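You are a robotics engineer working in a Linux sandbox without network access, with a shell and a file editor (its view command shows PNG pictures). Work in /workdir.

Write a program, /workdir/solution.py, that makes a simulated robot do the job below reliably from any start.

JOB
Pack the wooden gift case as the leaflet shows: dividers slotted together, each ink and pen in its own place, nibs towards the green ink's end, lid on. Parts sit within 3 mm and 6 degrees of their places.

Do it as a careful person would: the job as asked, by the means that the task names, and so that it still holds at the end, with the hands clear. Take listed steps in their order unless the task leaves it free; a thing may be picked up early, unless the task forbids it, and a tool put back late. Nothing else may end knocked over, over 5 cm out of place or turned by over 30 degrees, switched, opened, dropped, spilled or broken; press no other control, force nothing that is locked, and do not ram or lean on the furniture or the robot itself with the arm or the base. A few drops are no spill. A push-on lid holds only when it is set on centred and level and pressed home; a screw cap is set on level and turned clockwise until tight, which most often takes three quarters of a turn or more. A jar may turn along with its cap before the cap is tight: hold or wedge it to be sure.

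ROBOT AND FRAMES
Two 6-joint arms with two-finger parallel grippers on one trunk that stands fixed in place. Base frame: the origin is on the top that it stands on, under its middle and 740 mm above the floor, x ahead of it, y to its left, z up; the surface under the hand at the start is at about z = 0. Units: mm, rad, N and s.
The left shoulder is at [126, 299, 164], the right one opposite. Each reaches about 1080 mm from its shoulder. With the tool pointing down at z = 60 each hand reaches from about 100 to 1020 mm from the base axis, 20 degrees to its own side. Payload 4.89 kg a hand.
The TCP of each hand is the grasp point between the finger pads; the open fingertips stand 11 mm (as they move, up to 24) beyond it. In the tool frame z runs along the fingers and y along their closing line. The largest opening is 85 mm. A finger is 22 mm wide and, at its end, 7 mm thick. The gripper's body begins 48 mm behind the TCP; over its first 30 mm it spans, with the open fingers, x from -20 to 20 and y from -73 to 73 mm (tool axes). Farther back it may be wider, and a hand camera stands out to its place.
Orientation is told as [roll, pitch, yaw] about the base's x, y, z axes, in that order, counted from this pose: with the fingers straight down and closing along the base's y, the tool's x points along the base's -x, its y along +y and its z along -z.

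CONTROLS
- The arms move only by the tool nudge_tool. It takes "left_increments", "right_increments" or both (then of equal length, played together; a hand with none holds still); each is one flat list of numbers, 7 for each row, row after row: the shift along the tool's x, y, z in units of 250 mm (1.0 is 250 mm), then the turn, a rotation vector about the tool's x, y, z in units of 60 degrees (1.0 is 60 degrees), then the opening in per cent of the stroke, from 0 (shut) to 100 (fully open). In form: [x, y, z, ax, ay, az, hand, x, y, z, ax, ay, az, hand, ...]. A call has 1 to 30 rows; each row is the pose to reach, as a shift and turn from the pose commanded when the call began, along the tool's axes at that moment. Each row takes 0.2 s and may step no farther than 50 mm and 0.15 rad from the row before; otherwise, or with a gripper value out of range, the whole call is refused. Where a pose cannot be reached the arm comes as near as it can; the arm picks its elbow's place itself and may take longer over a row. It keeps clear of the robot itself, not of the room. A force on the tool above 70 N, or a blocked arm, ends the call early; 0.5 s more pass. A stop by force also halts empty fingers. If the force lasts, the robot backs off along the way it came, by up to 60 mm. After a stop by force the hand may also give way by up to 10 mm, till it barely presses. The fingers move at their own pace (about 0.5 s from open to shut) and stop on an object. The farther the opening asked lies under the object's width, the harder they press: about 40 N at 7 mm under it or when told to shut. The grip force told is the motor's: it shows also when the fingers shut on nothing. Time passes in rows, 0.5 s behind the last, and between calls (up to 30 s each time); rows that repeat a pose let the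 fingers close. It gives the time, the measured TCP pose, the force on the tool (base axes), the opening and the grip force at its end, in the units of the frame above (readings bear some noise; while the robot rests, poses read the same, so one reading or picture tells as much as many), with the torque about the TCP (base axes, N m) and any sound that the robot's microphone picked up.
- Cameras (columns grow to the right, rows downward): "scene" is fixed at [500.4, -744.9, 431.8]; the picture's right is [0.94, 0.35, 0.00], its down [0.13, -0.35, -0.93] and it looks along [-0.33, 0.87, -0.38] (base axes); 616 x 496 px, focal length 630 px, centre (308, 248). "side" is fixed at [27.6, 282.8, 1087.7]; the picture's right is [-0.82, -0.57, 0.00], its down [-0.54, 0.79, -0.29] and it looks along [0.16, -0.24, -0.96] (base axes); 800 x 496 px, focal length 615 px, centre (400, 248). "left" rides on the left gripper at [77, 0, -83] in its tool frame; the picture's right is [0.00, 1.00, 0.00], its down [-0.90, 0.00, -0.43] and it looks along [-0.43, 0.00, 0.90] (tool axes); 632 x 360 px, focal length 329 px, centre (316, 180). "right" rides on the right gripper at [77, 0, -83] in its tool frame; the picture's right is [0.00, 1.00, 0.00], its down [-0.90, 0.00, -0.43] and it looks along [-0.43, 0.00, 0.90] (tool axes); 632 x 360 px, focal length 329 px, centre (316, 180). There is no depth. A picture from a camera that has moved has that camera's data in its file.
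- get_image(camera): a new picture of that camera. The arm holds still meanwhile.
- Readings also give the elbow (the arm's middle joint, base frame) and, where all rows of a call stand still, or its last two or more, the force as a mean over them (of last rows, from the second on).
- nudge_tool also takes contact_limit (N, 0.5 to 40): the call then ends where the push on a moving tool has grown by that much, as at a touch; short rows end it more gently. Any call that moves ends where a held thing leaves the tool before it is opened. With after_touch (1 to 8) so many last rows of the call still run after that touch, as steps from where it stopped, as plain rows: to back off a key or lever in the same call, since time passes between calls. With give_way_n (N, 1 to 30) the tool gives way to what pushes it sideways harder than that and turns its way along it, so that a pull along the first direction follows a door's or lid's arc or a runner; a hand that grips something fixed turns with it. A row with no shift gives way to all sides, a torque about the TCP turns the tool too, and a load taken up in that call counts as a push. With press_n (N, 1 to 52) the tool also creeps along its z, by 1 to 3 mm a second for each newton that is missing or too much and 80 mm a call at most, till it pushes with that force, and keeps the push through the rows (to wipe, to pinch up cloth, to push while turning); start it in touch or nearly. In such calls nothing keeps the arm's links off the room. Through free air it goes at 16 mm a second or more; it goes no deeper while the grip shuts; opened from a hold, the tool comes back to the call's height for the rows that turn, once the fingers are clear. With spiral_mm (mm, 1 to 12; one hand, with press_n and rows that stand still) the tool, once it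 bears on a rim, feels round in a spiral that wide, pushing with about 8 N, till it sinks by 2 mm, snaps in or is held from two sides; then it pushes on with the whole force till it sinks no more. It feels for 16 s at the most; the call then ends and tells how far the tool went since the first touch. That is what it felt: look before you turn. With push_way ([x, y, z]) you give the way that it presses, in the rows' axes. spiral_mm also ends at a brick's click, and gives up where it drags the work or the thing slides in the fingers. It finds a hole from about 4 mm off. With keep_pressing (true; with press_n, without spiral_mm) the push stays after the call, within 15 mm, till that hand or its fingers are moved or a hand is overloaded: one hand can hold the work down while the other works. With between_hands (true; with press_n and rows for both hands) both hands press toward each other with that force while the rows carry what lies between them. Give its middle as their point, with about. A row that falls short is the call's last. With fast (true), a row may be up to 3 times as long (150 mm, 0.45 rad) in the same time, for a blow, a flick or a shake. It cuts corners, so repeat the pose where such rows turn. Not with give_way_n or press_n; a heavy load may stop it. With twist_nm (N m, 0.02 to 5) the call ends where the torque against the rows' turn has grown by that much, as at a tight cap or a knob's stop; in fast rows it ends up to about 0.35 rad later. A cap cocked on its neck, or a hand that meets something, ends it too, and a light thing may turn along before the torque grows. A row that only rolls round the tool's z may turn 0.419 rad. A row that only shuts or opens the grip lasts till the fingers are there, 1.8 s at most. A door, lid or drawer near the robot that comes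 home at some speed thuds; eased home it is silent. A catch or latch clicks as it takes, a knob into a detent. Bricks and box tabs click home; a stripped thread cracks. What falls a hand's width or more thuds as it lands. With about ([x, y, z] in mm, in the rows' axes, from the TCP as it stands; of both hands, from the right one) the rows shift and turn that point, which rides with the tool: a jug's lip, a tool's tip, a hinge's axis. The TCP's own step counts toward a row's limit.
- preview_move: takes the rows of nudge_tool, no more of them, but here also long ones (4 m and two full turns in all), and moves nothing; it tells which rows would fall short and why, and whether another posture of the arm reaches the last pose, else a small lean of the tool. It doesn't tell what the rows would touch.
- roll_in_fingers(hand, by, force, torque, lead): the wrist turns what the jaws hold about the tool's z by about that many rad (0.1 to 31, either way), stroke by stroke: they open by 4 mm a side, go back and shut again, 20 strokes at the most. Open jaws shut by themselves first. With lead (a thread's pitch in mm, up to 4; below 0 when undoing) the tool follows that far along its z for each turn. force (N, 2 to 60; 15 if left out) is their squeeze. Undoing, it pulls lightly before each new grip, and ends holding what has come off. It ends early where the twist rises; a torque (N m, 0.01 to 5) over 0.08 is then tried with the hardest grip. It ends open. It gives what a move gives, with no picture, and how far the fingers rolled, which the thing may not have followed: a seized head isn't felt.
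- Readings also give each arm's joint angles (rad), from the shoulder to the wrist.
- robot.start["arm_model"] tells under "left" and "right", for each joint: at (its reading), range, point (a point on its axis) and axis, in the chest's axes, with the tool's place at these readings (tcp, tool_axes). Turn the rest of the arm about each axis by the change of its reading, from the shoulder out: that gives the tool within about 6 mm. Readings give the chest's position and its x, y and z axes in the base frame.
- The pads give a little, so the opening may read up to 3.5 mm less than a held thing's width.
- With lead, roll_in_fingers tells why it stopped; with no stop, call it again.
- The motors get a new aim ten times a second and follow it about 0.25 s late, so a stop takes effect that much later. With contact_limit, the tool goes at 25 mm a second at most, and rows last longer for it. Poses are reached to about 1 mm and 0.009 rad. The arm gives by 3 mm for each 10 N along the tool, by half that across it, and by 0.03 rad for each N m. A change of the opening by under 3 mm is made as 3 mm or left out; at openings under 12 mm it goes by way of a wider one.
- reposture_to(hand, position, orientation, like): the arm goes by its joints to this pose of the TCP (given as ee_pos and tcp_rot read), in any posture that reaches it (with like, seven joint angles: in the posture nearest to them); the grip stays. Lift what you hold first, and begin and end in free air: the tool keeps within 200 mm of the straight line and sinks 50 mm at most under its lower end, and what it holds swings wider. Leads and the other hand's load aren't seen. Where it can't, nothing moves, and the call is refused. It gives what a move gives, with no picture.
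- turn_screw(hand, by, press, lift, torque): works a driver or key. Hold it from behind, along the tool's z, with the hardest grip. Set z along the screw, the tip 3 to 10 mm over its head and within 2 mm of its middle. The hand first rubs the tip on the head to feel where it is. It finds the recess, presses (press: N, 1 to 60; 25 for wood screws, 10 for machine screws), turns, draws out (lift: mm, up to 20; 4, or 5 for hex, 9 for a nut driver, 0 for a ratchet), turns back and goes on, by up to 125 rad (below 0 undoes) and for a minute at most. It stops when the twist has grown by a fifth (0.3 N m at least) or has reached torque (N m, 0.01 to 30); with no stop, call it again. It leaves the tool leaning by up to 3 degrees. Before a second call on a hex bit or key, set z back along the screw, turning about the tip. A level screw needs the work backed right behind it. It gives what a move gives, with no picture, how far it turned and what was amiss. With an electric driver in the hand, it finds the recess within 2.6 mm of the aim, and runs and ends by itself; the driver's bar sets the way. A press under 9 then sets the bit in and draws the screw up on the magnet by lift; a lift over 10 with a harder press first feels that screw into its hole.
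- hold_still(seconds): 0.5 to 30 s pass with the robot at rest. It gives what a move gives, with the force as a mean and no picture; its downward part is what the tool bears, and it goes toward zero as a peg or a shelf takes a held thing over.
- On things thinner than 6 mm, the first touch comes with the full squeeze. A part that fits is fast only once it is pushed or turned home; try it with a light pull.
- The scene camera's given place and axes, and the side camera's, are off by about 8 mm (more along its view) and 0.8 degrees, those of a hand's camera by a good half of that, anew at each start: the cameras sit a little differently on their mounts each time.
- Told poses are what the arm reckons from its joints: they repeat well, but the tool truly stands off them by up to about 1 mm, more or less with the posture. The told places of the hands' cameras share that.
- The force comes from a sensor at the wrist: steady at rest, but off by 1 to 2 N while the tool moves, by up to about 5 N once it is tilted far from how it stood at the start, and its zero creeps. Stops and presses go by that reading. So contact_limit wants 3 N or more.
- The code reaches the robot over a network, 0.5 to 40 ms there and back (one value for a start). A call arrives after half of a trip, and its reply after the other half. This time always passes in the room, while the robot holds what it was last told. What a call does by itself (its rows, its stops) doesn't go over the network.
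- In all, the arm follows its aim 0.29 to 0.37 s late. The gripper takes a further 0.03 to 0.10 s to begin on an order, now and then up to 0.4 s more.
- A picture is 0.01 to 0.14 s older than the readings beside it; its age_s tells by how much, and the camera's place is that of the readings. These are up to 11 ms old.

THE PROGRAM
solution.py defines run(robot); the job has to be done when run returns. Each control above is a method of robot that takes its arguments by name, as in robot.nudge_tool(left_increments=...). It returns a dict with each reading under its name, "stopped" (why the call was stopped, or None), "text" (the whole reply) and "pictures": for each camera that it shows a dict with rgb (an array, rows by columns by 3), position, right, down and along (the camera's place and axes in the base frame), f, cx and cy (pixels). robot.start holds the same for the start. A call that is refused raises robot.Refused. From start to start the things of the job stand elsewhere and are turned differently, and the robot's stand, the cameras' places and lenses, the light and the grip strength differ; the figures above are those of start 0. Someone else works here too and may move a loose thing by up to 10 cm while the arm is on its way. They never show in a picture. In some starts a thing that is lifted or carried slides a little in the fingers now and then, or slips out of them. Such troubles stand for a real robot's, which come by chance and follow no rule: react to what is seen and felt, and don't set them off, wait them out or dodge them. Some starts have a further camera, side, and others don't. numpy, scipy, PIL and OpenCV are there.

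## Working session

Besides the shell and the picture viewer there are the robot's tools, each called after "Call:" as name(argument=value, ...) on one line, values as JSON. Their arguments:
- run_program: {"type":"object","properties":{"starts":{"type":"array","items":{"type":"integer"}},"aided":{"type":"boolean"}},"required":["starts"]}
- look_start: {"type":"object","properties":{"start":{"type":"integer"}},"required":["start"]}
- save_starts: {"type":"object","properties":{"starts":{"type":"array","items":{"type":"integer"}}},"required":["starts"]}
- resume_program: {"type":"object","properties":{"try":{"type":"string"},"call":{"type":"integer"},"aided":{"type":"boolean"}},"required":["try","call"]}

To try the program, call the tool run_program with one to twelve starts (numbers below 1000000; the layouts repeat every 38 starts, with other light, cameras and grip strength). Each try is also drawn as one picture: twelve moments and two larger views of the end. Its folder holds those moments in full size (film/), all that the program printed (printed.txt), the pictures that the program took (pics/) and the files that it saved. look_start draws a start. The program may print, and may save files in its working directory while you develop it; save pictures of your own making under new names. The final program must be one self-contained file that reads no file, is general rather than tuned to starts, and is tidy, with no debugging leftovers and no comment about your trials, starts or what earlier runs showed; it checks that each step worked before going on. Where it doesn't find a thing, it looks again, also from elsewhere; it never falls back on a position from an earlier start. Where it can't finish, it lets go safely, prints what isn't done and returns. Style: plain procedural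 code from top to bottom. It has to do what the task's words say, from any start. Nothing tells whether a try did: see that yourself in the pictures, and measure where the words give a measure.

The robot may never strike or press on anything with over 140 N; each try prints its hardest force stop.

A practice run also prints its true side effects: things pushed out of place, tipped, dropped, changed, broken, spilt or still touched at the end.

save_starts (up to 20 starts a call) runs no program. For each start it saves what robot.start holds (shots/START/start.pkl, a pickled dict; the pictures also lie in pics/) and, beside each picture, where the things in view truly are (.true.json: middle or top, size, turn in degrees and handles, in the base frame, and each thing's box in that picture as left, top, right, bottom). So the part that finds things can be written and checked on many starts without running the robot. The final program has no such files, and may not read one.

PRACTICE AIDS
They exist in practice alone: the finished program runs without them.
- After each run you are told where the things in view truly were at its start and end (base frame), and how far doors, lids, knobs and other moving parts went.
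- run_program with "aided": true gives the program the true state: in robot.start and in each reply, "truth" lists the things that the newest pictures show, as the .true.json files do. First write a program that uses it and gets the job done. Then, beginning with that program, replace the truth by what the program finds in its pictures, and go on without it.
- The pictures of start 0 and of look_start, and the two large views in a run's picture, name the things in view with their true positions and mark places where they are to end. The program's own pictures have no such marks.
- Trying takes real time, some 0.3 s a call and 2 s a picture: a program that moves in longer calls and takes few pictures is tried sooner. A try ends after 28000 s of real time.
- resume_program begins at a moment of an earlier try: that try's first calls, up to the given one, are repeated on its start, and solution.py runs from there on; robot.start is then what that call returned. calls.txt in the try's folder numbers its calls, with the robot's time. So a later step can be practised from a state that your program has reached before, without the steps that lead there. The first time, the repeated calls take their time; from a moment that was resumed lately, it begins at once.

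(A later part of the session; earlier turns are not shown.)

```bash
cd /workdir && cat dev/p0_head.py dev/p1_arm.py dev/p2_move.py
```

```text
"""Packs the ink gift case: dividers, pens, inks and lid, in the leaflet's order."""
from types import SimpleNamespace as Record

import cv2
import numpy as np
from scipy.ndimage import median_filter
from scipy.spatial.distance import cdist
from scipy.spatial.transform import Rotation

UP = np.array([0.0, 0.0, 1.0])
HANDS = ("left", "right")
now = Record()      # the robot, its last readings and what has been found so far


class Trouble(Exception):
    """A step did not work out."""


def vec(*values):
    return np.array(values, float)


def wrap(angle, period=2 * np.pi):
    return (angle + period / 2) % period - period / 2


def turned(rotvec):
    return Rotation.from_rotvec(rotvec).as_matrix()


def turn_between(first, second):
    return Rotation.from_matrix(first.T @ second).as_rotvec()


def about_z(angle):
    c, s = np.cos(angle), np.sin(angle)
    return np.array([[c, -s, 0], [s, c, 0], [0, 0, 1]])


def unit(v):
    return v / np.linalg.norm(v, axis=-1, keepdims=True)


# ---------------------------------------------------------------- the arms' geometry

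FINGERS_DOWN = np.diag([-1.0, 1.0, -1.0])
SIDE = {"left": 1, "right": -1}
ARM_BASE = {"left": vec(60, 420, 164), "right": vec(60, -420, 164)}
UPPER_ARM, FOREARM, WRIST_OFFSET, WRIST_LINK, HAND_LENGTH = 425.0, 392.0, 134.0, 100.0, 242.0
JOINT_RANGE = np.array([[-2.96, 2.96], [-1.65, 1.95], [0.3, 2.86], [-1.15, 4.76], [0.35, 2.79], [-3.05, 3.05]])
CAMERA_AT = vec(77, 0, -83)
CAMERA_AXES = np.array([[0, -0.9018, -0.4322], [1, 0, 0], [0, -0.4322, 0.9018]])
TIP_REACH = 24.0        # how far the nearly shut fingertips stand beyond the TCP
LOW_THINGS = 58.0       # nothing that is handled here stands higher


def tool_axes(yaw, lean=0.0, sway=0.0):
    """Fingers down, turned by yaw. A positive lean lifts the camera's side; sway tips along the closing line."""
    return about_z(yaw) @ turned([sway, 0, 0]) @ turned([0, lean, 0]) @ FINGERS_DOWN


def tool_angles(axes):
    """Yaw, lean and sway of these axes."""
    return Rotation.from_matrix(axes @ FINGERS_DOWN).as_euler("ZXY")[[0, 2, 1]]


def balls(start, end, radius, count):
    share = np.linspace(0, 1, count)[:, None]
    return np.hstack([start + share * (np.asarray(end) - start), np.full((count, 1), float(radius))])


def moved_balls(some, frame):
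    return np.hstack([frame[0] + some[:, :3] @ frame[1].T, some[:, 3:]])


NOTHING = np.array([[0, 0, -5000.0, 0]])
POLE = np.vstack([balls(vec(-5, 0, 0), vec(-5, 0, 30), 58, 2), balls(vec(-95, 0, 108), vec(50, 0, 108), 36, 7),
                  balls(vec(-8, 0, 120), vec(-165, 0, 900), 22, 27)])
HAND_BALLS = np.vstack([balls(vec(0, -48, -62), vec(0, 48, -62), 24, 4), balls(vec(0, 0, -120), vec(0, 0, -260), 40, 6),
                        balls(vec(45, 0, -112), vec(82, 0, -95), 19, 3)])


def arm_shape(hand, position, axes):
    """Joint angles and covering balls of the arm with its tool at this pose; None if out of reach."""
    side, base = SIDE[hand], ARM_BASE[hand]
    wrist = position - HAND_LENGTH * axes[:, 2]
    radius = np.hypot(*(wrist - base)[:2])
    if radius < WRIST_OFFSET + 15:
        return None
    heading = np.arctan2(*(wrist - base)[1::-1]) + side * np.arcsin(WRIST_OFFSET / radius)
    ahead, inward = vec(np.cos(heading), np.sin(heading), 0), side * vec(np.sin(heading), -np.cos(heading), 0)
    link = side * unit(np.cross(inward, axes[:, 2]))
    knuckle = wrist - WRIST_LINK * link
    out, high = (knuckle - base) @ ahead, (knuckle - base)[2]
    bend = (out ** 2 + high ** 2 - UPPER_ARM ** 2 - FOREARM ** 2) / (2 * UPPER_ARM * FOREARM)
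    if abs(bend) >= 1:
        return None
    bend = np.arccos(bend)
    lift = np.arctan2(out, high) - np.arctan2(FOREARM * np.sin(bend), UPPER_ARM + FOREARM * np.cos(bend))
    joints = vec(-side * heading, lift, bend, lift + bend + np.arctan2(link[2], link @ ahead),
                 np.arccos(-inward @ axes[:, 2]), side * np.arctan2(link @ -axes[:, 1], link @ -axes[:, 0]))
    elbow = base + UPPER_ARM * (np.sin(lift) * ahead + np.cos(lift) * UP)
    return Record(joints=joints, heading=heading, gripper=moved_balls(HAND_BALLS, (position, axes)),
                  forearm=balls(elbow + 7 * inward, knuckle - 127 * inward, 40, 14),
                  foot=balls(base - 150 * UP, base + 20 * UP, 63, 6),
                  upper=np.vstack([balls(base + 40 * inward, base + 155 * inward, 61, 4),
                                   balls(base + 138 * inward, elbow + 138 * inward, 52, 13)]),
                  elbow=balls(elbow + 25 * inward, elbow + 145 * inward, 58, 4),
                  wrist=np.vstack([balls(knuckle - 145 * inward, knuckle, 42, 6),
                                   balls(knuckle - 20 * link, wrist, 42, 5)]))


def gap(first, second):
    return (cdist(first[:, :3], second[:, :3]) - first[:, 3:] - second[:, 3]).min()


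def all_balls(shape):
    return np.vstack([shape.foot, shape.upper, shape.elbow, shape.forearm, shape.wrist, shape.gripper])


def rooms(hand, position, axes, other_arm=None):
    """The room, in mm, that the arm and its load have at this pose: to itself, its joints' ends and what stands around."""
    shape = arm_shape(hand, position, axes)
    if shape is None:
        return np.full(10, -200.0)
    far, near, whole = np.vstack([shape.wrist, shape.gripper]), np.vstack([shape.foot, shape.upper]), all_balls(shape)
    tips = balls(position - 30 * axes[:, 1], position + 30 * axes[:, 1], 16, 3)
    other_arm = NOTHING if other_arm is None else other_arm
    load = -NOTHING if now.load[hand] is None else moved_balls(now.load[hand], (position, axes))
    return vec(300 * min((shape.joints - JOINT_RANGE[:, 0]).min(), (JOINT_RANGE[:, 1] - shape.joints).min()),
               gap(np.vstack([far, shape.forearm[7:]]), near) - 26, gap(shape.gripper, shape.forearm) - 22,
               gap(whole, POLE) - 5, gap(shape.upper, POLE) - 22, (far[:, 2] - far[:, 3]).min() - now.low_things + 10,
               (now.bounds - whole[:, :2] - whole[:, 3:]).min(), gap(whole, other_arm) - 40,
               gap(np.vstack([far, shape.forearm, tips]), now.tall_things),
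               gap(load, np.vstack([near, POLE, other_arm, now.tall_things])))


def clearance(hand, position, axes, other_arm=None):
    return rooms(hand, position, axes, other_arm).min()

# ---------------------------------------------------------------- moving

DETOURS = sorted((vec(bulge, swing, rise + 120 * abs(lean), yaw, lean, 0) for bulge in (0, 50, -50, 120, -120, 220)
                  for swing in (0, 0.3, -0.3) for rise in (0, 60, 170) for yaw in (0, 0.5, -0.5) for lean in (0, 0.3, -0.3)),
                 key=lambda detour: np.linalg.norm(detour * [1, 400, 1.3, 200, 400, 0]))[:260]


def read(hand, name):
    return np.array(now.reading[f"{hand}_{name}"], float)


def tool_pose(hand):
    return read(hand, "ee_pos"), Rotation.from_euler("xyz", read(hand, "tcp_rot")).as_matrix() @ FINGERS_DOWN


def other_hand(hand):
    return HANDS[1 - HANDS.index(hand)]


def idle_balls(hand):
    """Balls round the arm that is not this hand's."""
    other = other_hand(hand)
    return all_balls(arm_shape(other, *tool_pose(other)))


def as_rows(origin, poses, opening):
    rows = []
    for position, axes in poses:
        shift, turn = origin[1].T @ (position - origin[0]), turn_between(origin[1], axes)
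        rows += [*(shift / 250), *(turn / (np.pi / 3)), np.clip(opening / 0.85, 0, 100)]
    return [float(value) for value in rows]


def nearest_on(path, reached):
    """The pose along a path that lies nearest to the reached one."""
    poses = [pose for first, second in zip(path, path[1:]) for pose in line(first, second, 0.2)]
    return min(poses, key=lambda pose: np.linalg.norm(pose[0] - reached[0]))


def play(hand, poses, **options):
    """Runs the hand through these poses, a row each, and tells why it was stopped, if it was."""
    for first in range(0, len(poses), 24):
        path = [now.aim[hand]] + poses[first:first + 24]
        rows = as_rows(path[0], path[1:], now.opening[hand])
        now.reading = now.robot.nudge_tool(**{hand + "_increments": rows}, **options)
        stopped = now.reading["stopped"] or ("out of reach" if "out of reach" in now.reading["text"] else None)
        now.aim[hand] = path[-1]
        if stopped:
            now.aim[hand] = nearest_on(path, tool_pose(hand)) if "as was asked" in stopped else tool_pose(hand)
        if now.load[hand] is not None and read(hand, "gripper_width") < 1:
            now.load[hand], now.lost_at = None, tool_pose(hand)[0]
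            raise Trouble("it slipped out of the fingers")
        if stopped:
            return stopped
    return None


def mend_aim(hand):
    """The arm stops up to half a step of its drives off its aim; any more than that is a fault of the reckoning."""
    (position, axes), reached = now.aim[hand], tool_pose(hand)
    shift, turn = reached[0] - position, turn_between(axes, reached[1])
    now.aim[hand] = position + shift - 0.85 * shift.clip(-0.6, 0.6), axes @ turned(turn - 0.85 * turn.clip(-0.005, 0.005))


def line(start, goal, step=40.0):
    turn = turn_between(start[1], goal[1])
    count = int(max(np.linalg.norm(goal[0] - start[0]) / step, np.linalg.norm(turn) / 0.12)) + 1
    return [(start[0] + (goal[0] - start[0]) * k / count, start[1] @ turned(turn * k / count))
            for k in range(1, count + 1)]


def glide(hand, poses):
    """A move through free air that ends at rest."""
    stopped = play(hand, poses + poses[-1:] * 2)
    if stopped:
        raise Trouble(f"the {hand} arm was stopped on its way ({stopped})")
    mend_aim(hand)


def go(hand, position, axes=None, step=40.0):
    start = now.aim[hand]
    glide(hand, line(start, (position, start[1] if axes is None else axes), step))


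def set_jaws(hand, opening):
    now.opening[hand] = opening
    play(hand, [now.aim[hand]] * 3)
    return float(read(hand, "gripper_width"))


def feel_way(hand, waypoints, step, limit):
    """Moves through the waypoints until the push has grown by limit. Tells how far above the last one it ended."""
    poses = [pose for start, goal in zip([now.aim[hand]] + waypoints, waypoints) for pose in line(start, goal, step)]
    play(hand, poses + poses[-1:], contact_limit=limit)
    return tool_pose(hand)[0][2] - waypoints[-1][0][2]


def raised(pose, height):
    return pose[0] + height * UP, pose[1]


def round_the_base(hand, position, axes):
    """A pose as the wrist's distance and bearing from the arm's base, height, unwrapped yaw, lean and sway."""
    shape = arm_shape(hand, position, axes)
    wrist = position - HAND_LENGTH * axes[:, 2] - ARM_BASE[hand]
    yaw, lean, sway = tool_angles(axes)
    near = shape.heading + SIDE[hand] * shape.joints[5]
    return vec(np.hypot(*wrist[:2]), np.arctan2(wrist[1], wrist[0]), position[2], near + wrap(yaw - near), lean, sway)


def arc(hand, first, last, detour, count):
    """Poses that swing round the arm's base, with a detour that is widest near the middle."""
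    poses = []
    for share in np.arange(1, count + 1) / count:
        radius, bearing, height, *angles = first + share * (last - first) + np.sin(np.pi * share) * detour
        axes = tool_axes(*angles)
        position = ARM_BASE[hand] + radius * vec(np.cos(bearing), np.sin(bearing), 0) + HAND_LENGTH * axes[:, 2]
        poses.append((vec(position[0], position[1], height), axes))
    return poses


def route(hand, start, goal, idle):
    """Rows of a free way between two raised poses, or None."""
    at_start, at_goal = rooms(hand, *start, idle), rooms(hand, *goal, idle)
    wanted = np.minimum(10.0, np.minimum(at_start, at_goal) - 2)
    if np.any(at_goal[:-1] < np.minimum(at_start[:-1], 0) - 8) or wanted.min() < -150:
        return None
    first, last = round_the_base(hand, *start), round_the_base(hand, *goal)
    for detour in DETOURS:
        if all(np.all(rooms(hand, *pose, idle) >= wanted) for pose in arc(hand, first, last, detour, 20)):
            count = 1
            while True:
                poses = [start] + arc(hand, first, last, detour, count)
                worst = max(max(np.linalg.norm(b[0] - a[0]) / 44, np.linalg.norm(turn_between(a[1], b[1])) / 0.135)
                            for a, b in zip(poses, poses[1:]))
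                if worst <= 1:
                    return poses[1:]
                count = int(count * worst) + 1
    return None


def travel(hand, position, axes):
    poses = route(hand, now.aim[hand], (position, axes), idle_balls(hand))
    if poses is None:
        raise Trouble(f"no free way for the {hand} arm")
    glide(hand, poses)


def begin(robot):
    now.robot, now.reading, now.tall_things, now.mount_fault = robot, robot.start, NOTHING, {}
    now.load, now.low_things = dict.fromkeys(HANDS), LOW_THINGS
    now.bounds, now.busy, now.parked = vec(900, 1100), "left", dict.fromkeys(HANDS)
    now.aim = {hand: tool_pose(hand) for hand in HANDS}
    now.opening = {hand: 85.0 for hand in HANDS}
```

```bash
cd /workdir && cat dev/p3_see.py dev/p4_find.py
```

```text
# ---------------------------------------------------------------- pictures and edges

def corners(low, high):
    return np.array([[x, y, z] for x in (low[0], high[0]) for y in (low[1], high[1]) for z in (low[2], high[2])], float)


def as_picture(shot, hand, opening):
    """A picture with its camera's data and a mask of what the fingers leave free."""
    rgb = shot["rgb"].astype(np.float32)
    picture = Record(rgb=rgb, grey=cv2.GaussianBlur(rgb.mean(axis=2), (0, 0), 0.6), hand=hand, f=shot["f"],
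                     centre=vec(shot["cx"], shot["cy"]) - 0.5, position=np.array(shot["position"], float),
                     axes=Rotation.from_matrix(np.array([shot["right"], shot["down"], shot["along"]]).T).as_matrix(),
                     free=np.ones(rgb.shape[:2], np.uint8))
    if hand is not None:
        tip = 24 - 13 * (opening / 85) ** 2
        for side in (-1, 1):
            for low, high in (((-12, opening / 2 - 2, tip - 40), (12, opening / 2 + 10, tip)),
                              ((-15, opening / 2 - 2, tip - 58), (15, opening / 2 + 24, tip - 38))):
                seen = (corners(low, high) * [1, side, 1] - CAMERA_AT) @ CAMERA_AXES
                outline = picture.centre + picture.f * seen[:, :2] / seen[:, 2:]
                cv2.fillConvexPoly(picture.free, cv2.convexHull(outline.astype(np.int32)), 0)
        picture.free = cv2.erode(picture.free, np.ones((7, 7), np.uint8))
    return picture


def take_picture(hand):
    return as_picture(now.robot.get_image(camera=hand)["pictures"][hand], hand, float(read(hand, "gripper_width")))


def camera_pose(picture, fault=None):
    """Where the camera truly is: the told pose, mended by the fault of its mount."""
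    fault = now.mount_fault.get(picture.hand, np.zeros(6)) if fault is None else fault
    return picture.position + picture.axes @ fault[:3], picture.axes @ turned(fault[3:6])


def project(picture, points, fault=None):
    position, axes = camera_pose(picture, fault)
    seen = (points - position) @ axes
    return picture.centre + picture.f * seen[..., :2] / np.maximum(seen[..., 2:], 1.0)


def on_level(picture, pixels, height):
    """Where the sight lines through these pixels meet a level plane."""
    position, axes = camera_pose(picture)
    pixels = np.asarray(pixels, float)
    rays = np.concatenate([(pixels - picture.centre) / picture.f, np.ones(pixels.shape[:-1] + (1,))], -1) @ axes.T
    return position + rays * (height - position[2]) / rays[..., 2:]


def sample(image, pixels):
    pixels = np.clip(pixels, -10, 5000).astype(np.float32)
    return cv2.remap(image, pixels[..., 0], pixels[..., 1], cv2.INTER_LINEAR, borderMode=cv2.BORDER_REPLICATE)


def in_sight(picture, pixels):
    height, width = picture.free.shape
    column, row = np.round(np.moveaxis(np.clip(pixels, -10, 5000), -1, 0)).astype(int)
    inside = (column >= 2) & (column < width - 2) & (row >= 2) & (row < height - 2)
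    return inside & (picture.free[np.clip(row, 0, height - 1), np.clip(column, 0, width - 1)] > 0)


def edge(start, end, bright, spacing=3.0):
    """Points along a straight edge; each row holds the point, the edge's direction and the way to its bright side."""
    start, end = np.array(start, float), np.array(end, float)
    count = max(2, int(np.linalg.norm(end - start) / spacing))
    points = start + (np.arange(count)[:, None] + 0.5) / count * (end - start)
    return np.stack([points, np.tile(unit(end - start), (count, 1)), np.tile(np.array(bright, float), (count, 1))], 1)


def placed(place, edges):
    """Edges of a thing that stands at place (x, y, yaw)."""
    moved = edges @ about_z(place[2]).T
    moved[:, 0, :2] += place[:2]
    return moved


def find_edges(picture, edges, reach, image=None, least=0.06, fault=None):
    """Looks up to reach pixels to either side of each edge point for the step from dark to bright."""
    image = picture.grey if image is None else image
    pixels = project(picture, edges[:, 0], fault)
    along, brighter = (project(picture, edges[:, 0] + edges[:, k], fault) - pixels for k in (1, 2))
    along /= np.linalg.norm(along, axis=1, keepdims=True) + 1e-9
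    across = along[:, ::-1] * [1, -1]
    across *= np.where(np.sum(brighter * across, 1) < 0, -1, 1)[:, None]
    offsets = np.arange(-reach - 2, reach + 2.1, 0.5)
    lines = pixels[:, None] + offsets[:, None] * across[:, None]
    profile = np.mean([sample(image, lines + shift * along[:, None]) for shift in (-1.2, 0, 1.2)], axis=0)
    slope = profile[:, 2:] - profile[:, :-2]
    contrast = slope / (profile[:, 1:-1] + 12)
    peaks = (slope[:, 1:-1] >= slope[:, :-2]) & (slope[:, 1:-1] > slope[:, 2:]) & in_sight(picture, lines[:, 2:-2])
    best = np.argmax(peaks * contrast[:, 1:-1] * np.exp(-0.5 * (offsets[2:-2] / (reach + 1)) ** 2), axis=1)
    rows = np.arange(len(edges))
    before, top, after = (slope[rows, best + k] for k in range(3))
    offset = offsets[best + 2] + 0.25 * (before - after) / np.minimum(before - 2 * top + after, -1e-6)
    visible = in_sight(picture, pixels)
    return Record(pixels=pixels + offset[:, None] * across, across=across, visible=visible,
                  found=visible & peaks[rows, best] & (contrast[rows, best + 1] > least))


def misses(picture, hits, points, fault=None):
    """How far, in pixels, the model's edge points lie inside the edges that were found for them."""
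    return np.sum((project(picture, points, fault) - hits.pixels) * hits.across, axis=1)[hits.found]


def solve(misfit, values, likely, firmness, softness, rounds=6):
    """Robust least squares; firmness ties each value to its likely one."""
    for _ in range(rounds):
        miss = misfit(values)
        slopes = np.array([(misfit(values + step) - miss) * 1e4 for step in np.eye(len(values)) / 1e4])
        weighted = slopes / (1 + (miss / softness) ** 2)
        values = values - np.linalg.solve(weighted @ slopes.T + np.diag(firmness ** 2),
                                          weighted @ miss + firmness ** 2 * (values - likely))
    return values


# ---------------------------------------------------------------- finding things

MOUNT_FIRMNESS = np.array([0.2, 0.2, 0.12, 90, 90, 90])
EDGE_BIAS = 0.22        # blur shifts a bright edge outward by this many pixels
CASE = Record(name="case", half=vec(95, 83), top=29.0, blueness=(0.66, 0.93))
WALL, LINER_TOP = 5.0, 35.0
LID = Record(name="lid", half=vec(95, 83), top=34.0, blueness=(0.92, 1.3))
RACK = Record(name="divider rack", half=vec(110, 100), top=12.0, blueness=(0.2, 0.68))
REST = Record(name="pen rest", half=vec(70, 50), top=6.0, blueness=(0.2, 0.68))


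def level_view(picture, image, place, height, half, pitch):
    """The image laid out on a level plane round place; columns run along the place's x and rows along its y."""
    position, axes = camera_pose(picture)
    count = 2 * np.round(np.array(half) / pitch).astype(int) + 1
    frame = about_z(place[2]) * pitch
    first = vec(place[0], place[1], height) - frame[:, :2] @ (count // 2)
    lens = np.array([[picture.f, 0, picture.centre[0]], [0, picture.f, picture.centre[1]], [0, 0, 1]])
    warp = lens @ axes.T @ np.column_stack([frame[:, 0], frame[:, 1], first - position])
    return cv2.warpPerspective(image, warp, (int(count[0]), int(count[1])), flags=cv2.INTER_LINEAR | cv2.WARP_INVERSE_MAP)


def to_base(place, point):
    return point @ about_z(place[2]).T + vec(place[0], place[1], 0)


def to_local(place, point):
    return (point - vec(place[0], place[1], 0)) @ about_z(place[2])


def below(picture):
    """The place on the table at the picture's middle."""
    return np.append(on_level(picture, picture.centre, 0.0)[:2], 0.0)


def box_guesses(picture, box, count=4):
    """Places where the outline of a bright box of this size stands out from the dark table."""
    pitch, cells = 3.0, 140
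    brightness = cv2.GaussianBlur(np.log(picture.grey + 12), (0, 0), 0.8)
    free = cv2.erode(picture.free, np.ones((9, 9), np.uint8), borderValue=0).astype(np.float32)
    along = np.arange(-cells, cells + 1) * pitch
    guesses = []
    for yaw in np.radians(np.arange(0, 180, 4)):
        place = below(picture) + [0, 0, yaw]
        eye = to_local(place, camera_pose(picture)[0])
        views = [[level_view(picture, image, place, height, (along[-1],) * 2, pitch) for image in (brightness, free)]
                 for height in (box.top, 0.0)]
        score = 0
        for axis in (0, 1):
            rises = [np.gradient(view, axis=1 - axis) * (seen > 0.99) for view, seen in views]
            for sign in (-1, 1):
                faces_eye = (sign * (eye[axis] - along) > 0).reshape((1, -1) if axis == 0 else (-1, 1))
                step = np.clip(-sign * np.where(faces_eye, rises[1], rises[0]) * 5 - 0.2, 0, 1)
                length = int(2 * box.half[1 - axis] / pitch) | 1
                side = cv2.blur(step, (1, length) if axis == 0 else (length, 1))
                score = score + np.sqrt(np.maximum(np.roll(side, -sign * round(box.half[axis] / pitch), 1 - axis), 0) + 0.05)
        for _ in range(count):
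            row, column = np.unravel_index(np.argmax(score), score.shape)
            guesses.append((score[row, column], np.append(to_base(place, vec(along[column], along[row], 0))[:2], yaw)))
            score[max(row - 20, 0):row + 20, max(column - 20, 0):column + 20] = 0
    kept = []
    for _, place in sorted(guesses, key=lambda guess: -guess[0]):
        if all(np.hypot(*(place - other)[:2]) > 40 or abs(wrap(place[2] - other[2], np.pi)) > 0.5 for other in kept):
            kept.append(place)
    return kept[:count]


def box_outline(picture, box, place):
    """The edges that a box shows against the table from this camera, in the box's own frame."""
    eye = to_local(place, camera_pose(picture)[0])
    edges = []
    for axis in (0, 1):
        for sign in (-1, 1):
            outward, lengthwise = sign * np.eye(3)[axis], np.eye(3)[1 - axis] * (box.half[1 - axis] - 3)
            slant = (box.half[axis] - eye @ outward) / (eye[2] - box.top)
            middle = outward * box.half[axis] + UP * box.top * (slant > 0)
            if box is CASE and slant > 0.95:
                middle, lengthwise = middle - WALL * outward + (LINER_TOP - box.top) * UP, 0.93 * lengthwise
            if box is not CASE or not 0.75 < slant <= 0.95:
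                edges.append(edge(middle - lengthwise, middle + lengthwise, -outward))
    return np.vstack(edges)


def fit_box(pictures, box, place, reaches=(8, 4, 2, 2), mount_too=False):
    """Fits a box's outline in the pictures, and if asked the camera's mount. Tells what share of the outline agrees."""
    values = np.append(place, now.mount_fault.get(pictures[0].hand, np.zeros(6))) if mount_too else place
    firmness = np.append([0.01, 0.01, 0.5], MOUNT_FIRMNESS)[:len(values)]
    for reach in reaches:
        outlines = [box_outline(picture, box, values) for picture in pictures]
        hits = [find_edges(picture, placed(values, outline), reach, fault=values[3:] if mount_too else None)
                for picture, outline in zip(pictures, outlines)]
        used = np.vstack([outline[hit.found] for outline, hit in zip(outlines, hits)])
        trust = np.where(used[:, 0, 2] == box.top, 1.0, 0.3)

        def misfit(tried):
            return trust * np.concatenate([misses(picture, hit, to_base(tried, outline[:, 0]), tried[3:] if mount_too else None)
                                           - EDGE_BIAS for picture, hit, outline in zip(pictures, hits, outlines)])

        values = solve(misfit, values, values * (np.arange(len(values)) < 3), firmness, max(0.3, reach / 4 - 0.2))
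    good = np.abs(misfit(values) / trust) < 0.9
    firm = np.abs(used[good, 2, :2]).sum(axis=0).min() >= 15
    return Record(place=values[:3], fault=values[3:], share=good.sum() / max(sum(hit.visible.sum() for hit in hits), 1),
                  cover=firm * good.sum() / sum(map(len, outlines)))


def colour_at(picture, points):
    """The median colour that the picture shows at these points; NaN if they are hardly seen."""
    pixels = project(picture, points)
    colours = sample(picture.rgb, pixels[None])[0][in_sight(picture, pixels)]
    return np.median(colours, axis=0) if len(colours) > len(points) / 4 else np.full(3, np.nan)


def looks_like(picture, box, place):
    """Tells the boxes apart by their middles: glass shows the table's hue, the case is warmer, the racks are orange."""
    spread = np.array([[x, y, 0] for x in np.linspace(-0.7, 0.7, 11) for y in np.linspace(-0.7, 0.7, 11)])
    inner = colour_at(picture, to_base(place, spread * np.append(box.half, 0) + 8 * UP))
    outline = placed(place, box_outline(picture, box, place))
    table = colour_at(picture, outline[:, 0] - 6 * outline[:, 2])
    return box.blueness[0] < inner[2] / inner[0] * table[0] / table[2] < box.blueness[1]


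def find_box(pictures, box):
    """The box's place from pictures that may show it anywhere, or None."""
    best, best_score = None, 0.35
    for picture in pictures:
        for guess in box_guesses(picture, box):
            fit = fit_box([picture], box, guess, mount_too=picture.hand not in now.mount_fault)
            if fit.share * fit.cover > best_score and looks_like(picture, box, fit.place):
                best, best_score = fit.place, fit.share * fit.cover
        if best_score > 0.85:
            break
    return best


PEN_SHAPE = np.array([[-79, 0.5], [-77, 2.0], [-40, 2.8], [0, 3.2], [15, 3.3], [21, 3.6], [31, 5.2], [36, 5.4], [41, 4.6],
                      [44, 2.8], [49, 3.8], [54, 3.4], [60, 4.2], [66, 3.5], [73, 2.0], [79.5, 0.3]])
PEN_PITCH = 0.4


def pen_pattern():
    """Weights that reward glints and rims along a glass pen's outline and calm just outside it."""
    across, along = np.mgrid[-25:26, -213:214] * PEN_PITCH
    radius = np.interp(along, *PEN_SHAPE.T)
    outside = np.hypot(np.maximum(np.abs(across) - radius, 0), np.maximum(np.abs(along) - 79, 0))
    rim = (outside < 0.3) * (0.25 + (np.abs(across) > radius - 1.3))
    calm = ((outside > 0.9) & (outside < 3.5)) * 1.0
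    rim[along < -74] *= 3
    calm[(along < -79.5) & (np.abs(across) < 2.5)] = 3
    return (rim / rim.sum() - calm / calm.sum()).astype(np.float32)


def glassiness(picture, place, height, half):
    """A level view of how much each spot differs from its neighbours across the pen's way."""
    view = level_view(picture, np.log(picture.rgb + 15), place, height, half, PEN_PITCH)
    seen = level_view(picture, cv2.erode(picture.free, np.ones((5, 5)), borderValue=0), place, height, half, PEN_PITCH)
    view = cv2.GaussianBlur(view, (0, 0), sigmaX=1.2, sigmaY=0.5)
    rims = np.sqrt(np.abs(np.gradient(view, axis=0)).max(axis=2).clip(0.008, 0.1))
    hue = view[..., 2] - view[..., 0]
    body = np.sqrt(np.abs(hue - median_filter(hue, (61, 1), mode="reflect")).clip(0.02, 0.2))
    marks = rims + 0.4 * body
    return np.where(seen, marks - np.median(marks), 0).astype(np.float32)


def find_pen(pictures, place, height, reach, turns):
    """A mark for the best match of a pen within reach (along, across) of place, and its middle and its nib's way."""
    pattern, best = pen_pattern(), (0.0, place)
    half = (np.array(pattern.shape[::-1]) // 2) * PEN_PITCH + reach
    view = np.mean([glassiness(picture, place, height, half + [3, 22]) for picture in pictures], axis=0)
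    middle, size = np.array(view.shape[::-1]) // 2, 2 * np.round(half / PEN_PITCH).astype(int) + 1
    for turn in turns:
        spin = about_z(turn)[:2, :2]
        warp = np.column_stack([spin, middle - spin @ (size // 2)])
        marks = cv2.matchTemplate(cv2.warpAffine(view, warp, size.tolist(), flags=cv2.WARP_INVERSE_MAP | cv2.INTER_LINEAR),
                                  pattern, cv2.TM_CCORR)
        row, column = np.unravel_index(np.argmax(marks), marks.shape)
        if marks[row, column] > best[0]:
            shift = (vec(column, row) - np.array(marks.shape[::-1]) // 2) * PEN_PITCH
            best = marks[row, column], np.append(to_base(place, np.append(spin @ shift, 0))[:2], place[2] + turn)
    return best


CAP_TOP, DISC_RADIUS = 52.0, 8.75
CIRCLE = np.array([[np.cos(a), np.sin(a), 0] for a in np.arange(24) * np.pi / 12])


def fit_cap(picture, middle, reach=3):
    """Fits the coloured disc on a bottle's white cap, at a known height. Gives its middle and colour, or None."""
    white = cv2.GaussianBlur(picture.rgb.min(axis=2), (0, 0), 0.5)
    for reach in (reach, 1.5):
        edges = np.stack([middle + DISC_RADIUS * CIRCLE, np.cross(UP, CIRCLE), CIRCLE], axis=1)
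        hits = find_edges(picture, edges, reach, white)
        if hits.found.sum() < 16:
            return None

        def misfit(tried):
            return misses(picture, hits, vec(tried[0], tried[1], middle[2]) + tried[2] * CIRCLE)

        likely = vec(middle[0], middle[1], DISC_RADIUS)
        fit = solve(misfit, likely, likely, vec(0.01, 0.01, 0.3), 0.6, rounds=3)
        middle = vec(fit[0], fit[1], middle[2])
    if (np.abs(misfit(fit)) < 0.8).sum() < 15 or abs(fit[2] - DISC_RADIUS) > 1.3:
        return None
    disc, ring = (colour_at(picture, middle + radius * CIRCLE) for radius in (4.5, fit[2] + 1.0))
    return Record(middle=middle, colour=disc / ring.max(), ring=ring, radius=fit[2])


def find_caps(picture, height=CAP_TOP):
    """Every upright bottle's cap that the picture shows."""
    place, pitch = below(picture), max(0.6, (camera_pose(picture)[0][2] - height) / 400)
    half = vec(340, 520) * pitch
    view = level_view(picture, picture.rgb * picture.free[..., None], place, height, half, pitch)
    white = view.min(axis=2)
    tint = 1 - (white + 10) / (view.max(axis=2) + 10)

    def around(image, radius, every):
        return np.array([np.roll(image, np.round(radius / pitch * way[:2]).astype(int), (1, 0)) for way in CIRCLE[::every]])

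    ring = np.median(around(cv2.dilate(white, np.ones((3, 3))), DISC_RADIUS + 1, 2), axis=0)
    ring_tint = np.sort(around(cv2.erode(tint, np.ones((3, 3))), DISC_RADIUS + 1, 2), axis=0)[-2]
    marks = np.minimum((ring - around(white, 5.5, 3).max(axis=0)) / (ring + 30), around(tint, 5.5, 3).min(axis=0) - ring_tint)
    marks = cv2.GaussianBlur(marks, (0, 0), 1.0)
    caps = []
    for row, column in np.argwhere((marks > 0.08) & (marks == cv2.dilate(marks, np.ones((21, 21))))):
        shift = (vec(column, row) - np.array(marks.shape[::-1]) // 2) * pitch
        cap = fit_cap(picture, vec(*(place[:2] + shift), height))
        if cap is not None:
            cap.mark = marks[row, column]
            caps.append(cap)
    return caps


INK_HUES = {"red": 1, "orange": 24, "yellow": 49, "green": 130, "teal": 182, "blue": 228, "purple": 270, "pink": 334}


def ink_of(cap):
    hue, saturation, _ = cv2.cvtColor(cap.colour.astype(np.float32)[None, None], cv2.COLOR_RGB2HSV)[0, 0]
    return min(INK_HUES, key=lambda ink: abs(wrap(hue - INK_HUES[ink], 360)) + 60 * abs(saturation - (0.4 if ink == "pink" else 0.72)))


def divider_end(picture, frame, half, reach):
    """By how much a divider's end at -x lies inward of where its frame puts it; None if no end is seen within reach."""
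    along, across = np.arange(reach + 8, -reach - 3, -0.1) - half, np.arange(-3.0, 3.1, 0.5)
    pixels = project(picture, frame[0] + along[:, None, None] * frame[1][:, 0] + across[:, None] * frame[1][:, 1])
    tones, seen = np.log(sample(picture.rgb, pixels) + 12), in_sight(picture, pixels)
    middle = tones[:, 4:9].mean(axis=1)
    flanks = np.maximum(*(np.linalg.norm(tones[:, side] - middle, axis=1) for side in (0, -1))).clip(0, 0.4)
    blur = int(np.clip(13 * np.linalg.norm(frame[0] - picture.position) / picture.f, 4, 20))
    marks = np.zeros(len(along))
    for k in range(80, len(along) - 30):
        step = np.linalg.norm(middle[k + blur] - middle[k - blur])
        drift = np.linalg.norm(middle[k - blur - 2] - np.median(middle[:k - blur], axis=0))
        marks[k] = seen[k + blur, 6] * (step - 0.8 * drift) * min(flanks[k - 40:k - blur].mean(), 0.2) * 5
    best = np.argmax(marks)
    return along[best] + half if marks[best] > 0.12 else None
```

```bash
cd /workdir && cat dev/p5_plan.py dev/p6_survey.py
```

```text
# ---------------------------------------------------------------- choosing poses

PARK_HEADINGS = (1.2, 0.5, 1.6, 2.25, 2.7)
ROUND_ABOUT = np.radians([0, 30, -30, 60, -60, 90, -90, 120, -120, 150, -150, 180])
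HOVER = 78.0            # things are carried this far above where they stand


def park_pose(hand, heading):
    """The arm folded close to its base; heading counts outward from straight ahead."""
    bearing = SIDE[hand] * (heading - np.arcsin(WRIST_OFFSET / 230))
    return ARM_BASE[hand] * [1, 1, 0] + vec(230 * np.cos(bearing), 230 * np.sin(bearing), 320), tool_axes(SIDE[hand] * heading)


def parks(hand):
    poses = {heading: park_pose(hand, heading) for heading in PARK_HEADINGS}
    return {heading: all_balls(arm_shape(hand, *pose)) for heading, pose in poses.items() if clearance(hand, *pose) > 10}


def park(hand, headings=PARK_HEADINGS):
    """Folds the arm at the first of these headings that it has a free way to, and tells whether there was one."""
    if now.parked[hand] in headings:
        return True
    rise(hand)
    for heading in headings:
        poses = route(hand, now.aim[hand], park_pose(hand, heading), idle_balls(hand))
        if poses is not None:
            now.parked[hand] = None
            glide(hand, poses)
            now.parked[hand] = heading
            return True
    return False


def take_turn(hand, heading=PARK_HEADINGS[0]):
    """Gets the other arm out of this hand's way."""
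    other = other_hand(hand)
    if not (park(other, [heading]) or park(hand, PARK_HEADINGS[:3]) and park(other, [heading])):
        raise Trouble(f"the {other} arm cannot make way")
    now.busy, now.parked[hand] = hand, None


def rise(hand, height=125.0):
    position = now.aim[hand][0]
    if position[2] < height - 5:
        go(hand, position + (height - position[2]) * UP)


def ease(hand, pose, idle, rises=(0.0,)):
    """The room at a pose and above it, and a mark that also prefers an untwisted wrist."""
    room = min(clearance(hand, pose[0] + up * UP, pose[1], idle) for up in rises)
    return room, min(room, 25) - (3 * abs(arm_shape(hand, *pose).joints[5]) if room > -150 else 0)


def view_pose(target, distance, yaw, slant, aside=0.0):
    axes = tool_axes(yaw, 0.447 - slant)
    return target - axes @ (CAMERA_AXES @ vec(aside, 0, distance) + CAMERA_AT), axes


def look_at(hand, target, distance, slant=0.15, yaws=None, aside=0.0):
    """Takes a picture of target from the nearest side that the arm can go to; None if there is none."""
    idle = idle_balls(hand)
    if yaws is None:
        yaws = tool_angles(now.aim[hand][1])[0] + ROUND_ABOUT
    for more_slant in (0, 0.25, -0.3):
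        for yaw in yaws:
            pose = view_pose(target, distance, yaw, slant + more_slant, aside)
            if pose[0][2] > 95 and clearance(hand, *pose, idle) > 8:
                rise(hand)
                if route(hand, now.aim[hand], pose, idle):
                    travel(hand, *pose)
                    return take_picture(hand)
    return None


def best_viewer(target, distance, hands=HANDS):
    """Makes room for the hand that has the freest view of target, and tells which it is."""
    poses = [view_pose(target, distance, yaw, 0.15) for yaw in ROUND_ABOUT]
    _, hand, heading = max((min(sum(clearance(hand, *pose, idle) > 8 for pose in poses), 9) + 3 * (hand == now.busy)
                            + (heading == now.parked[other_hand(hand)]) - 0.1 * heading - 9 * (clearance(hand, *poses[0]) < -150),
                            hand, heading) for hand in hands for heading, idle in parks(other_hand(hand)).items())
    take_turn(hand, heading)
    return hand


def grip(along, middle, lowest, lean, yaw=0.0):
    """An item's frame as the hand sees it, when pinched at (along, 0, middle) with the fingertips down to lowest."""
    axes = tool_axes(yaw, lean)
    beyond = (middle - lowest - 11 * abs(np.sin(lean))) / np.cos(lean)
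    return -axes.T @ (vec(along, 0, middle) + (beyond - TIP_REACH) * axes[:, 2]), axes.T


def tool_for(held, frame):
    """The tool's pose at which a held item has this frame."""
    axes = frame[1] @ held[1].T
    return frame[0] - axes @ held[0], axes


def held_as(hand, frame):
    position, axes = tool_pose(hand)
    return (frame[0] - position) @ axes, axes.T @ frame[1]


def frame_of(hand, held):
    position, axes = tool_pose(hand)
    return position + axes @ held[0], axes @ held[1]


def plan_move(grips, sources, goals):
    """Chooses hand and grip and parks the other arm to suit. Sources and goals list an item's equivalent frames."""
    options = [(cost + (hand != now.busy) + 0.6 * (heading != now.parked[other_hand(hand)]) + 0.3 * heading, hand, heading, idle, held)
               for hand in HANDS for heading, idle in parks(other_hand(hand)).items() for cost, held in grips]
    best = Record(cost=np.inf)
    for cost, hand, heading, idle, held in sorted(options, key=lambda option: option[0]):
        chosen, room = [], 25.0
        for frames in (sources, goals):
            if cost + (25 - room) / 4 < best.cost and room > 2:
                marks = [ease(hand, tool_for(held, frame), idle, (0, HOVER)) for frame in frames]
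                index = int(np.argmax([mark for _, mark in marks]))
                chosen, room = chosen + [index], min(room, marks[index][0])
        if len(chosen) == 2 and cost + (25 - room) / 4 < best.cost and room > 2:
            best = Record(cost=cost + (25 - room) / 4, hand=hand, heading=heading, held=held, source=chosen[0], goal=chosen[1])
    if best.cost == np.inf:
        raise Trouble("neither hand can make this move")
    take_turn(best.hand, best.heading)
    return best


# ---------------------------------------------------------------- looking round

RACKED_TOP = 33.0
STATIONS = {"left": ((330, 330, 0.3), (330, 60, 0.0), (240, 100, 0.55), (260, -80, 0.3)),
            "right": ((350, -560, 0.7), (330, -380, 0.05), (280, -400, 0.3), (250, -120, 0.3), (200, -120, 0.6))}


def look_round(hand, shift=(0, 0)):
    """Pictures of this hand's side of the table from high above."""
    take_turn(hand)
    rise(hand)
    pictures = []
    for x, y, lean in STATIONS[hand]:
        axes = tool_axes(0, lean)
        pose = vec(x + shift[0], y + shift[1], 430) - axes @ CAMERA_AT, axes
        if clearance(hand, *pose, idle_balls(hand)) > 8 and route(hand, now.aim[hand], pose, idle_balls(hand)):
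            travel(hand, *pose)
            pictures.append(take_picture(hand))
    return pictures


def without(picture, low, high, frame):
    """The picture with a block that has this frame masked out."""
    masked = Record(**vars(picture))
    masked.free = picture.free.copy()
    outline = project(picture, corners(low, high) @ frame[1].T + frame[0])
    cv2.fillConvexPoly(masked.free, cv2.convexHull(np.clip(outline, -3000, 3000).astype(np.int32)), 0)
    return masked


def frame_at(place, x=0.0, y=0.0, z=0.0, yaw=0.0):
    return to_base(place, vec(x, y, z)), about_z(place[2] + yaw)


def without_box(picture, box, place, margin=8.0):
    return without(picture, np.append(-box.half - margin, 0), np.append(box.half + margin, box.top), frame_at(place))


def leaflet_balls(pictures):
    """Balls that cover the leaflet, a white board that leans back from a straight foot line."""
    middle, half, pitch = vec(620, 0, 0), vec(200, 480), 4.0
    white = 0
    for picture in pictures:
        pale = (picture.rgb.min(axis=2) > 0.8 * picture.rgb.max(axis=2)) & (picture.grey > 2.2 * np.percentile(picture.grey, 25))
        white = np.maximum(white, level_view(picture, pale * picture.free, middle, 0, half, pitch))
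    patches = cv2.morphologyEx(cv2.morphologyEx(white, cv2.MORPH_CLOSE, np.ones((4, 4))), cv2.MORPH_OPEN, np.ones((20, 3)))
    wide = np.flatnonzero(patches.sum(axis=0) * pitch > 180)
    if len(wide) == 0:
        return NOTHING
    foot = wide[0] * pitch + middle[0] - half[0]
    span = np.flatnonzero(patches[:, wide[0]:wide[0] + 10].any(axis=1)) * pitch + middle[1] - half[1]
    return np.vstack([balls(vec(foot + 16, y, 0), vec(foot + 166, y, 235), 25, 10)
                      for y in np.linspace(span[0] + 10, span[-1] - 10, int(np.ptp(span) / 30) + 2)])


def calibrate(hand):
    """Finds how this hand's camera sits on its mount, from the case's rim seen from several sides."""
    target = np.append(now.case[:2], CASE.top)
    best_viewer(target, 250, [hand])
    heading = np.arctan2(*(target - ARM_BASE[hand])[1::-1]) + SIDE[hand] * 0.3
    pictures = []
    for turn, distance, slant, aside in ((0, 280, 0.1, 0), (-1.5, 260, 0.1, 70), (-2.3, 210, 0.05, 0), (-0.7, 300, 0.3, -90),
                                         (0, 200, 0.2, 0), (0.7, 300, 0.3, 90), (1.5, 260, 0.1, -70), (2.3, 210, 0.25, 0)):
        picture = look_at(hand, target, distance, slant, heading + turn + vec(0, 0.3, -0.3), aside)
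        if picture is not None:
            pictures.append(picture)
    if len(pictures) < 3:
        raise Trouble(f"the {hand} camera cannot see the case from enough sides")
    places = [now.case] + [place for place in (find_box([picture], CASE) for picture in pictures[:3]) if place is not None]
    fit = max((fit_box(pictures, CASE, place, (10, 6, 3, 2, 2), mount_too=True) for place in places), key=lambda fit: fit.share)
    if fit.share < 0.8:
        raise Trouble(f"the {hand} camera could not be measured against the case")
    now.mount_fault[hand], now.case = fit.fault, nearest_turn(fit.place, now.case)


def nearest_turn(place, earlier):
    """A box is the same after a half turn: keeps the yaw that it had before."""
    return vec(place[0], place[1], earlier[2] + wrap(place[2] - earlier[2], np.pi))


def search(box, pictures, hands, known=()):
    """Finds a box in these pictures, else in new ones from other places."""
    for hand, shift in [(None, None)] + [(hand, shift) for shift in ((70, 60), (-30, -70)) for hand in hands]:
        if hand is not None:
            pictures = look_round(hand, shift)
        for other in known:
            pictures = [without_box(picture, *other) for picture in pictures]
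        place = find_box(pictures, box)
        if place is not None:
            return place
    raise Trouble(f"the {box.name} was not found")


def track(picture, box, earlier):
    """A box's place in a picture, at or near where it was before; None if it is not seen well."""
    fit = fit_box([picture], box, earlier, (6, 3, 2, 2))
    if fit.share < 0.8 or fit.cover == 0:
        fits = [fit_box([picture], box, guess) for guess in box_guesses(picture, box) if np.hypot(*(guess - earlier)[:2]) < 150]
        fit = max([fit] + fits, key=lambda fit: fit.share * fit.cover)
    return nearest_turn(fit.place, earlier) if fit.share > 0.65 and fit.cover > 0.3 else None


def look_for(hand, box, earlier, hide=lambda picture: picture, yaw=None):
    """Measures a box from above, from ever higher and from other sides until it shows well."""
    yaw = tool_angles(now.aim[hand][1])[0] if yaw is None else yaw
    for distance, turn in ((240, 0), (330, 0), (420, 0.8), (330, -1.6)):
        picture = look_at(hand, np.append(earlier[:2], box.top), distance, 0.25, yaw + turn + ROUND_ABOUT)
        place = None if picture is None else track(hide(picture), box, earlier)
        if place is not None and np.hypot(*(place - earlier)[:2]) < 30:
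            return place, picture
        earlier = earlier if place is None else place
    raise Trouble(f"the {box.name} is not where it was")


def note_inks(pictures):
    """Notes where each bottle outside the case stands, from the picture that sees it most nearly from above."""
    sightings = [(np.hypot(*(cap.middle - picture.position)[:2]), cap) for picture in pictures for cap in find_caps(picture)
                 if np.any(np.abs(to_local(now.case, cap.middle)[:2]) > CASE.half + 8)]
    for _, cap in sorted(sightings, key=lambda sighting: -sighting[0]):
        now.inks[ink_of(cap)] = cap.middle
    return {ink_of(cap) for _, cap in sightings}


def sort_rack(picture):
    """Which slot of the rack holds which kind of divider: the long ones are paler than the rack, the notched ones redder."""
    def greenness(across, height):
        points = [to_base(now.rack, vec(along, across, height)) for along in np.linspace(-70, 70, 40)]
        colour = colour_at(picture, np.array(points))
        return colour[1] / colour[0]

    rack = np.nanmedian([greenness(across, RACK.top) for across in (-94, -60, -20, 20, 60, 94)])
    shades = {across: greenness(across, RACKED_TOP) / rack for across in (-80, -40, 0, 40, 80)}
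    say(np.array(list(shades.values())))
    order = sorted(shades, key=shades.get)
    return {"long": order[3:], "notched": order[:3]}


def survey():
    for hand in HANDS:
        rise(hand, 340)
    right, left = look_round("right"), look_round("left")
    now.case = search(CASE, left + right, HANDS)
    now.rack = search(RACK, left, HANDS)
    known = [(RACK, now.rack), (CASE, now.case)]
    now.rest, now.lid = search(REST, left, ["left"], known), search(LID, right + left, HANDS[::-1], known)
    now.bounds = vec(now.rack[0] + 440, now.rack[1] + 570)
    now.tall_things = leaflet_balls([without_box(without_box(picture, CASE, now.case, 20), LID, now.lid, 20) for picture in left])
    for hand in HANDS:
        calibrate(hand)
    now.inks = {}
    note_inks(right + left)
    take_turn("left")
    now.rest, _ = look_for("left", REST, now.rest)
    now.rack, picture = look_for("left", RACK, now.rack)
    now.slots = sort_rack(picture)
```

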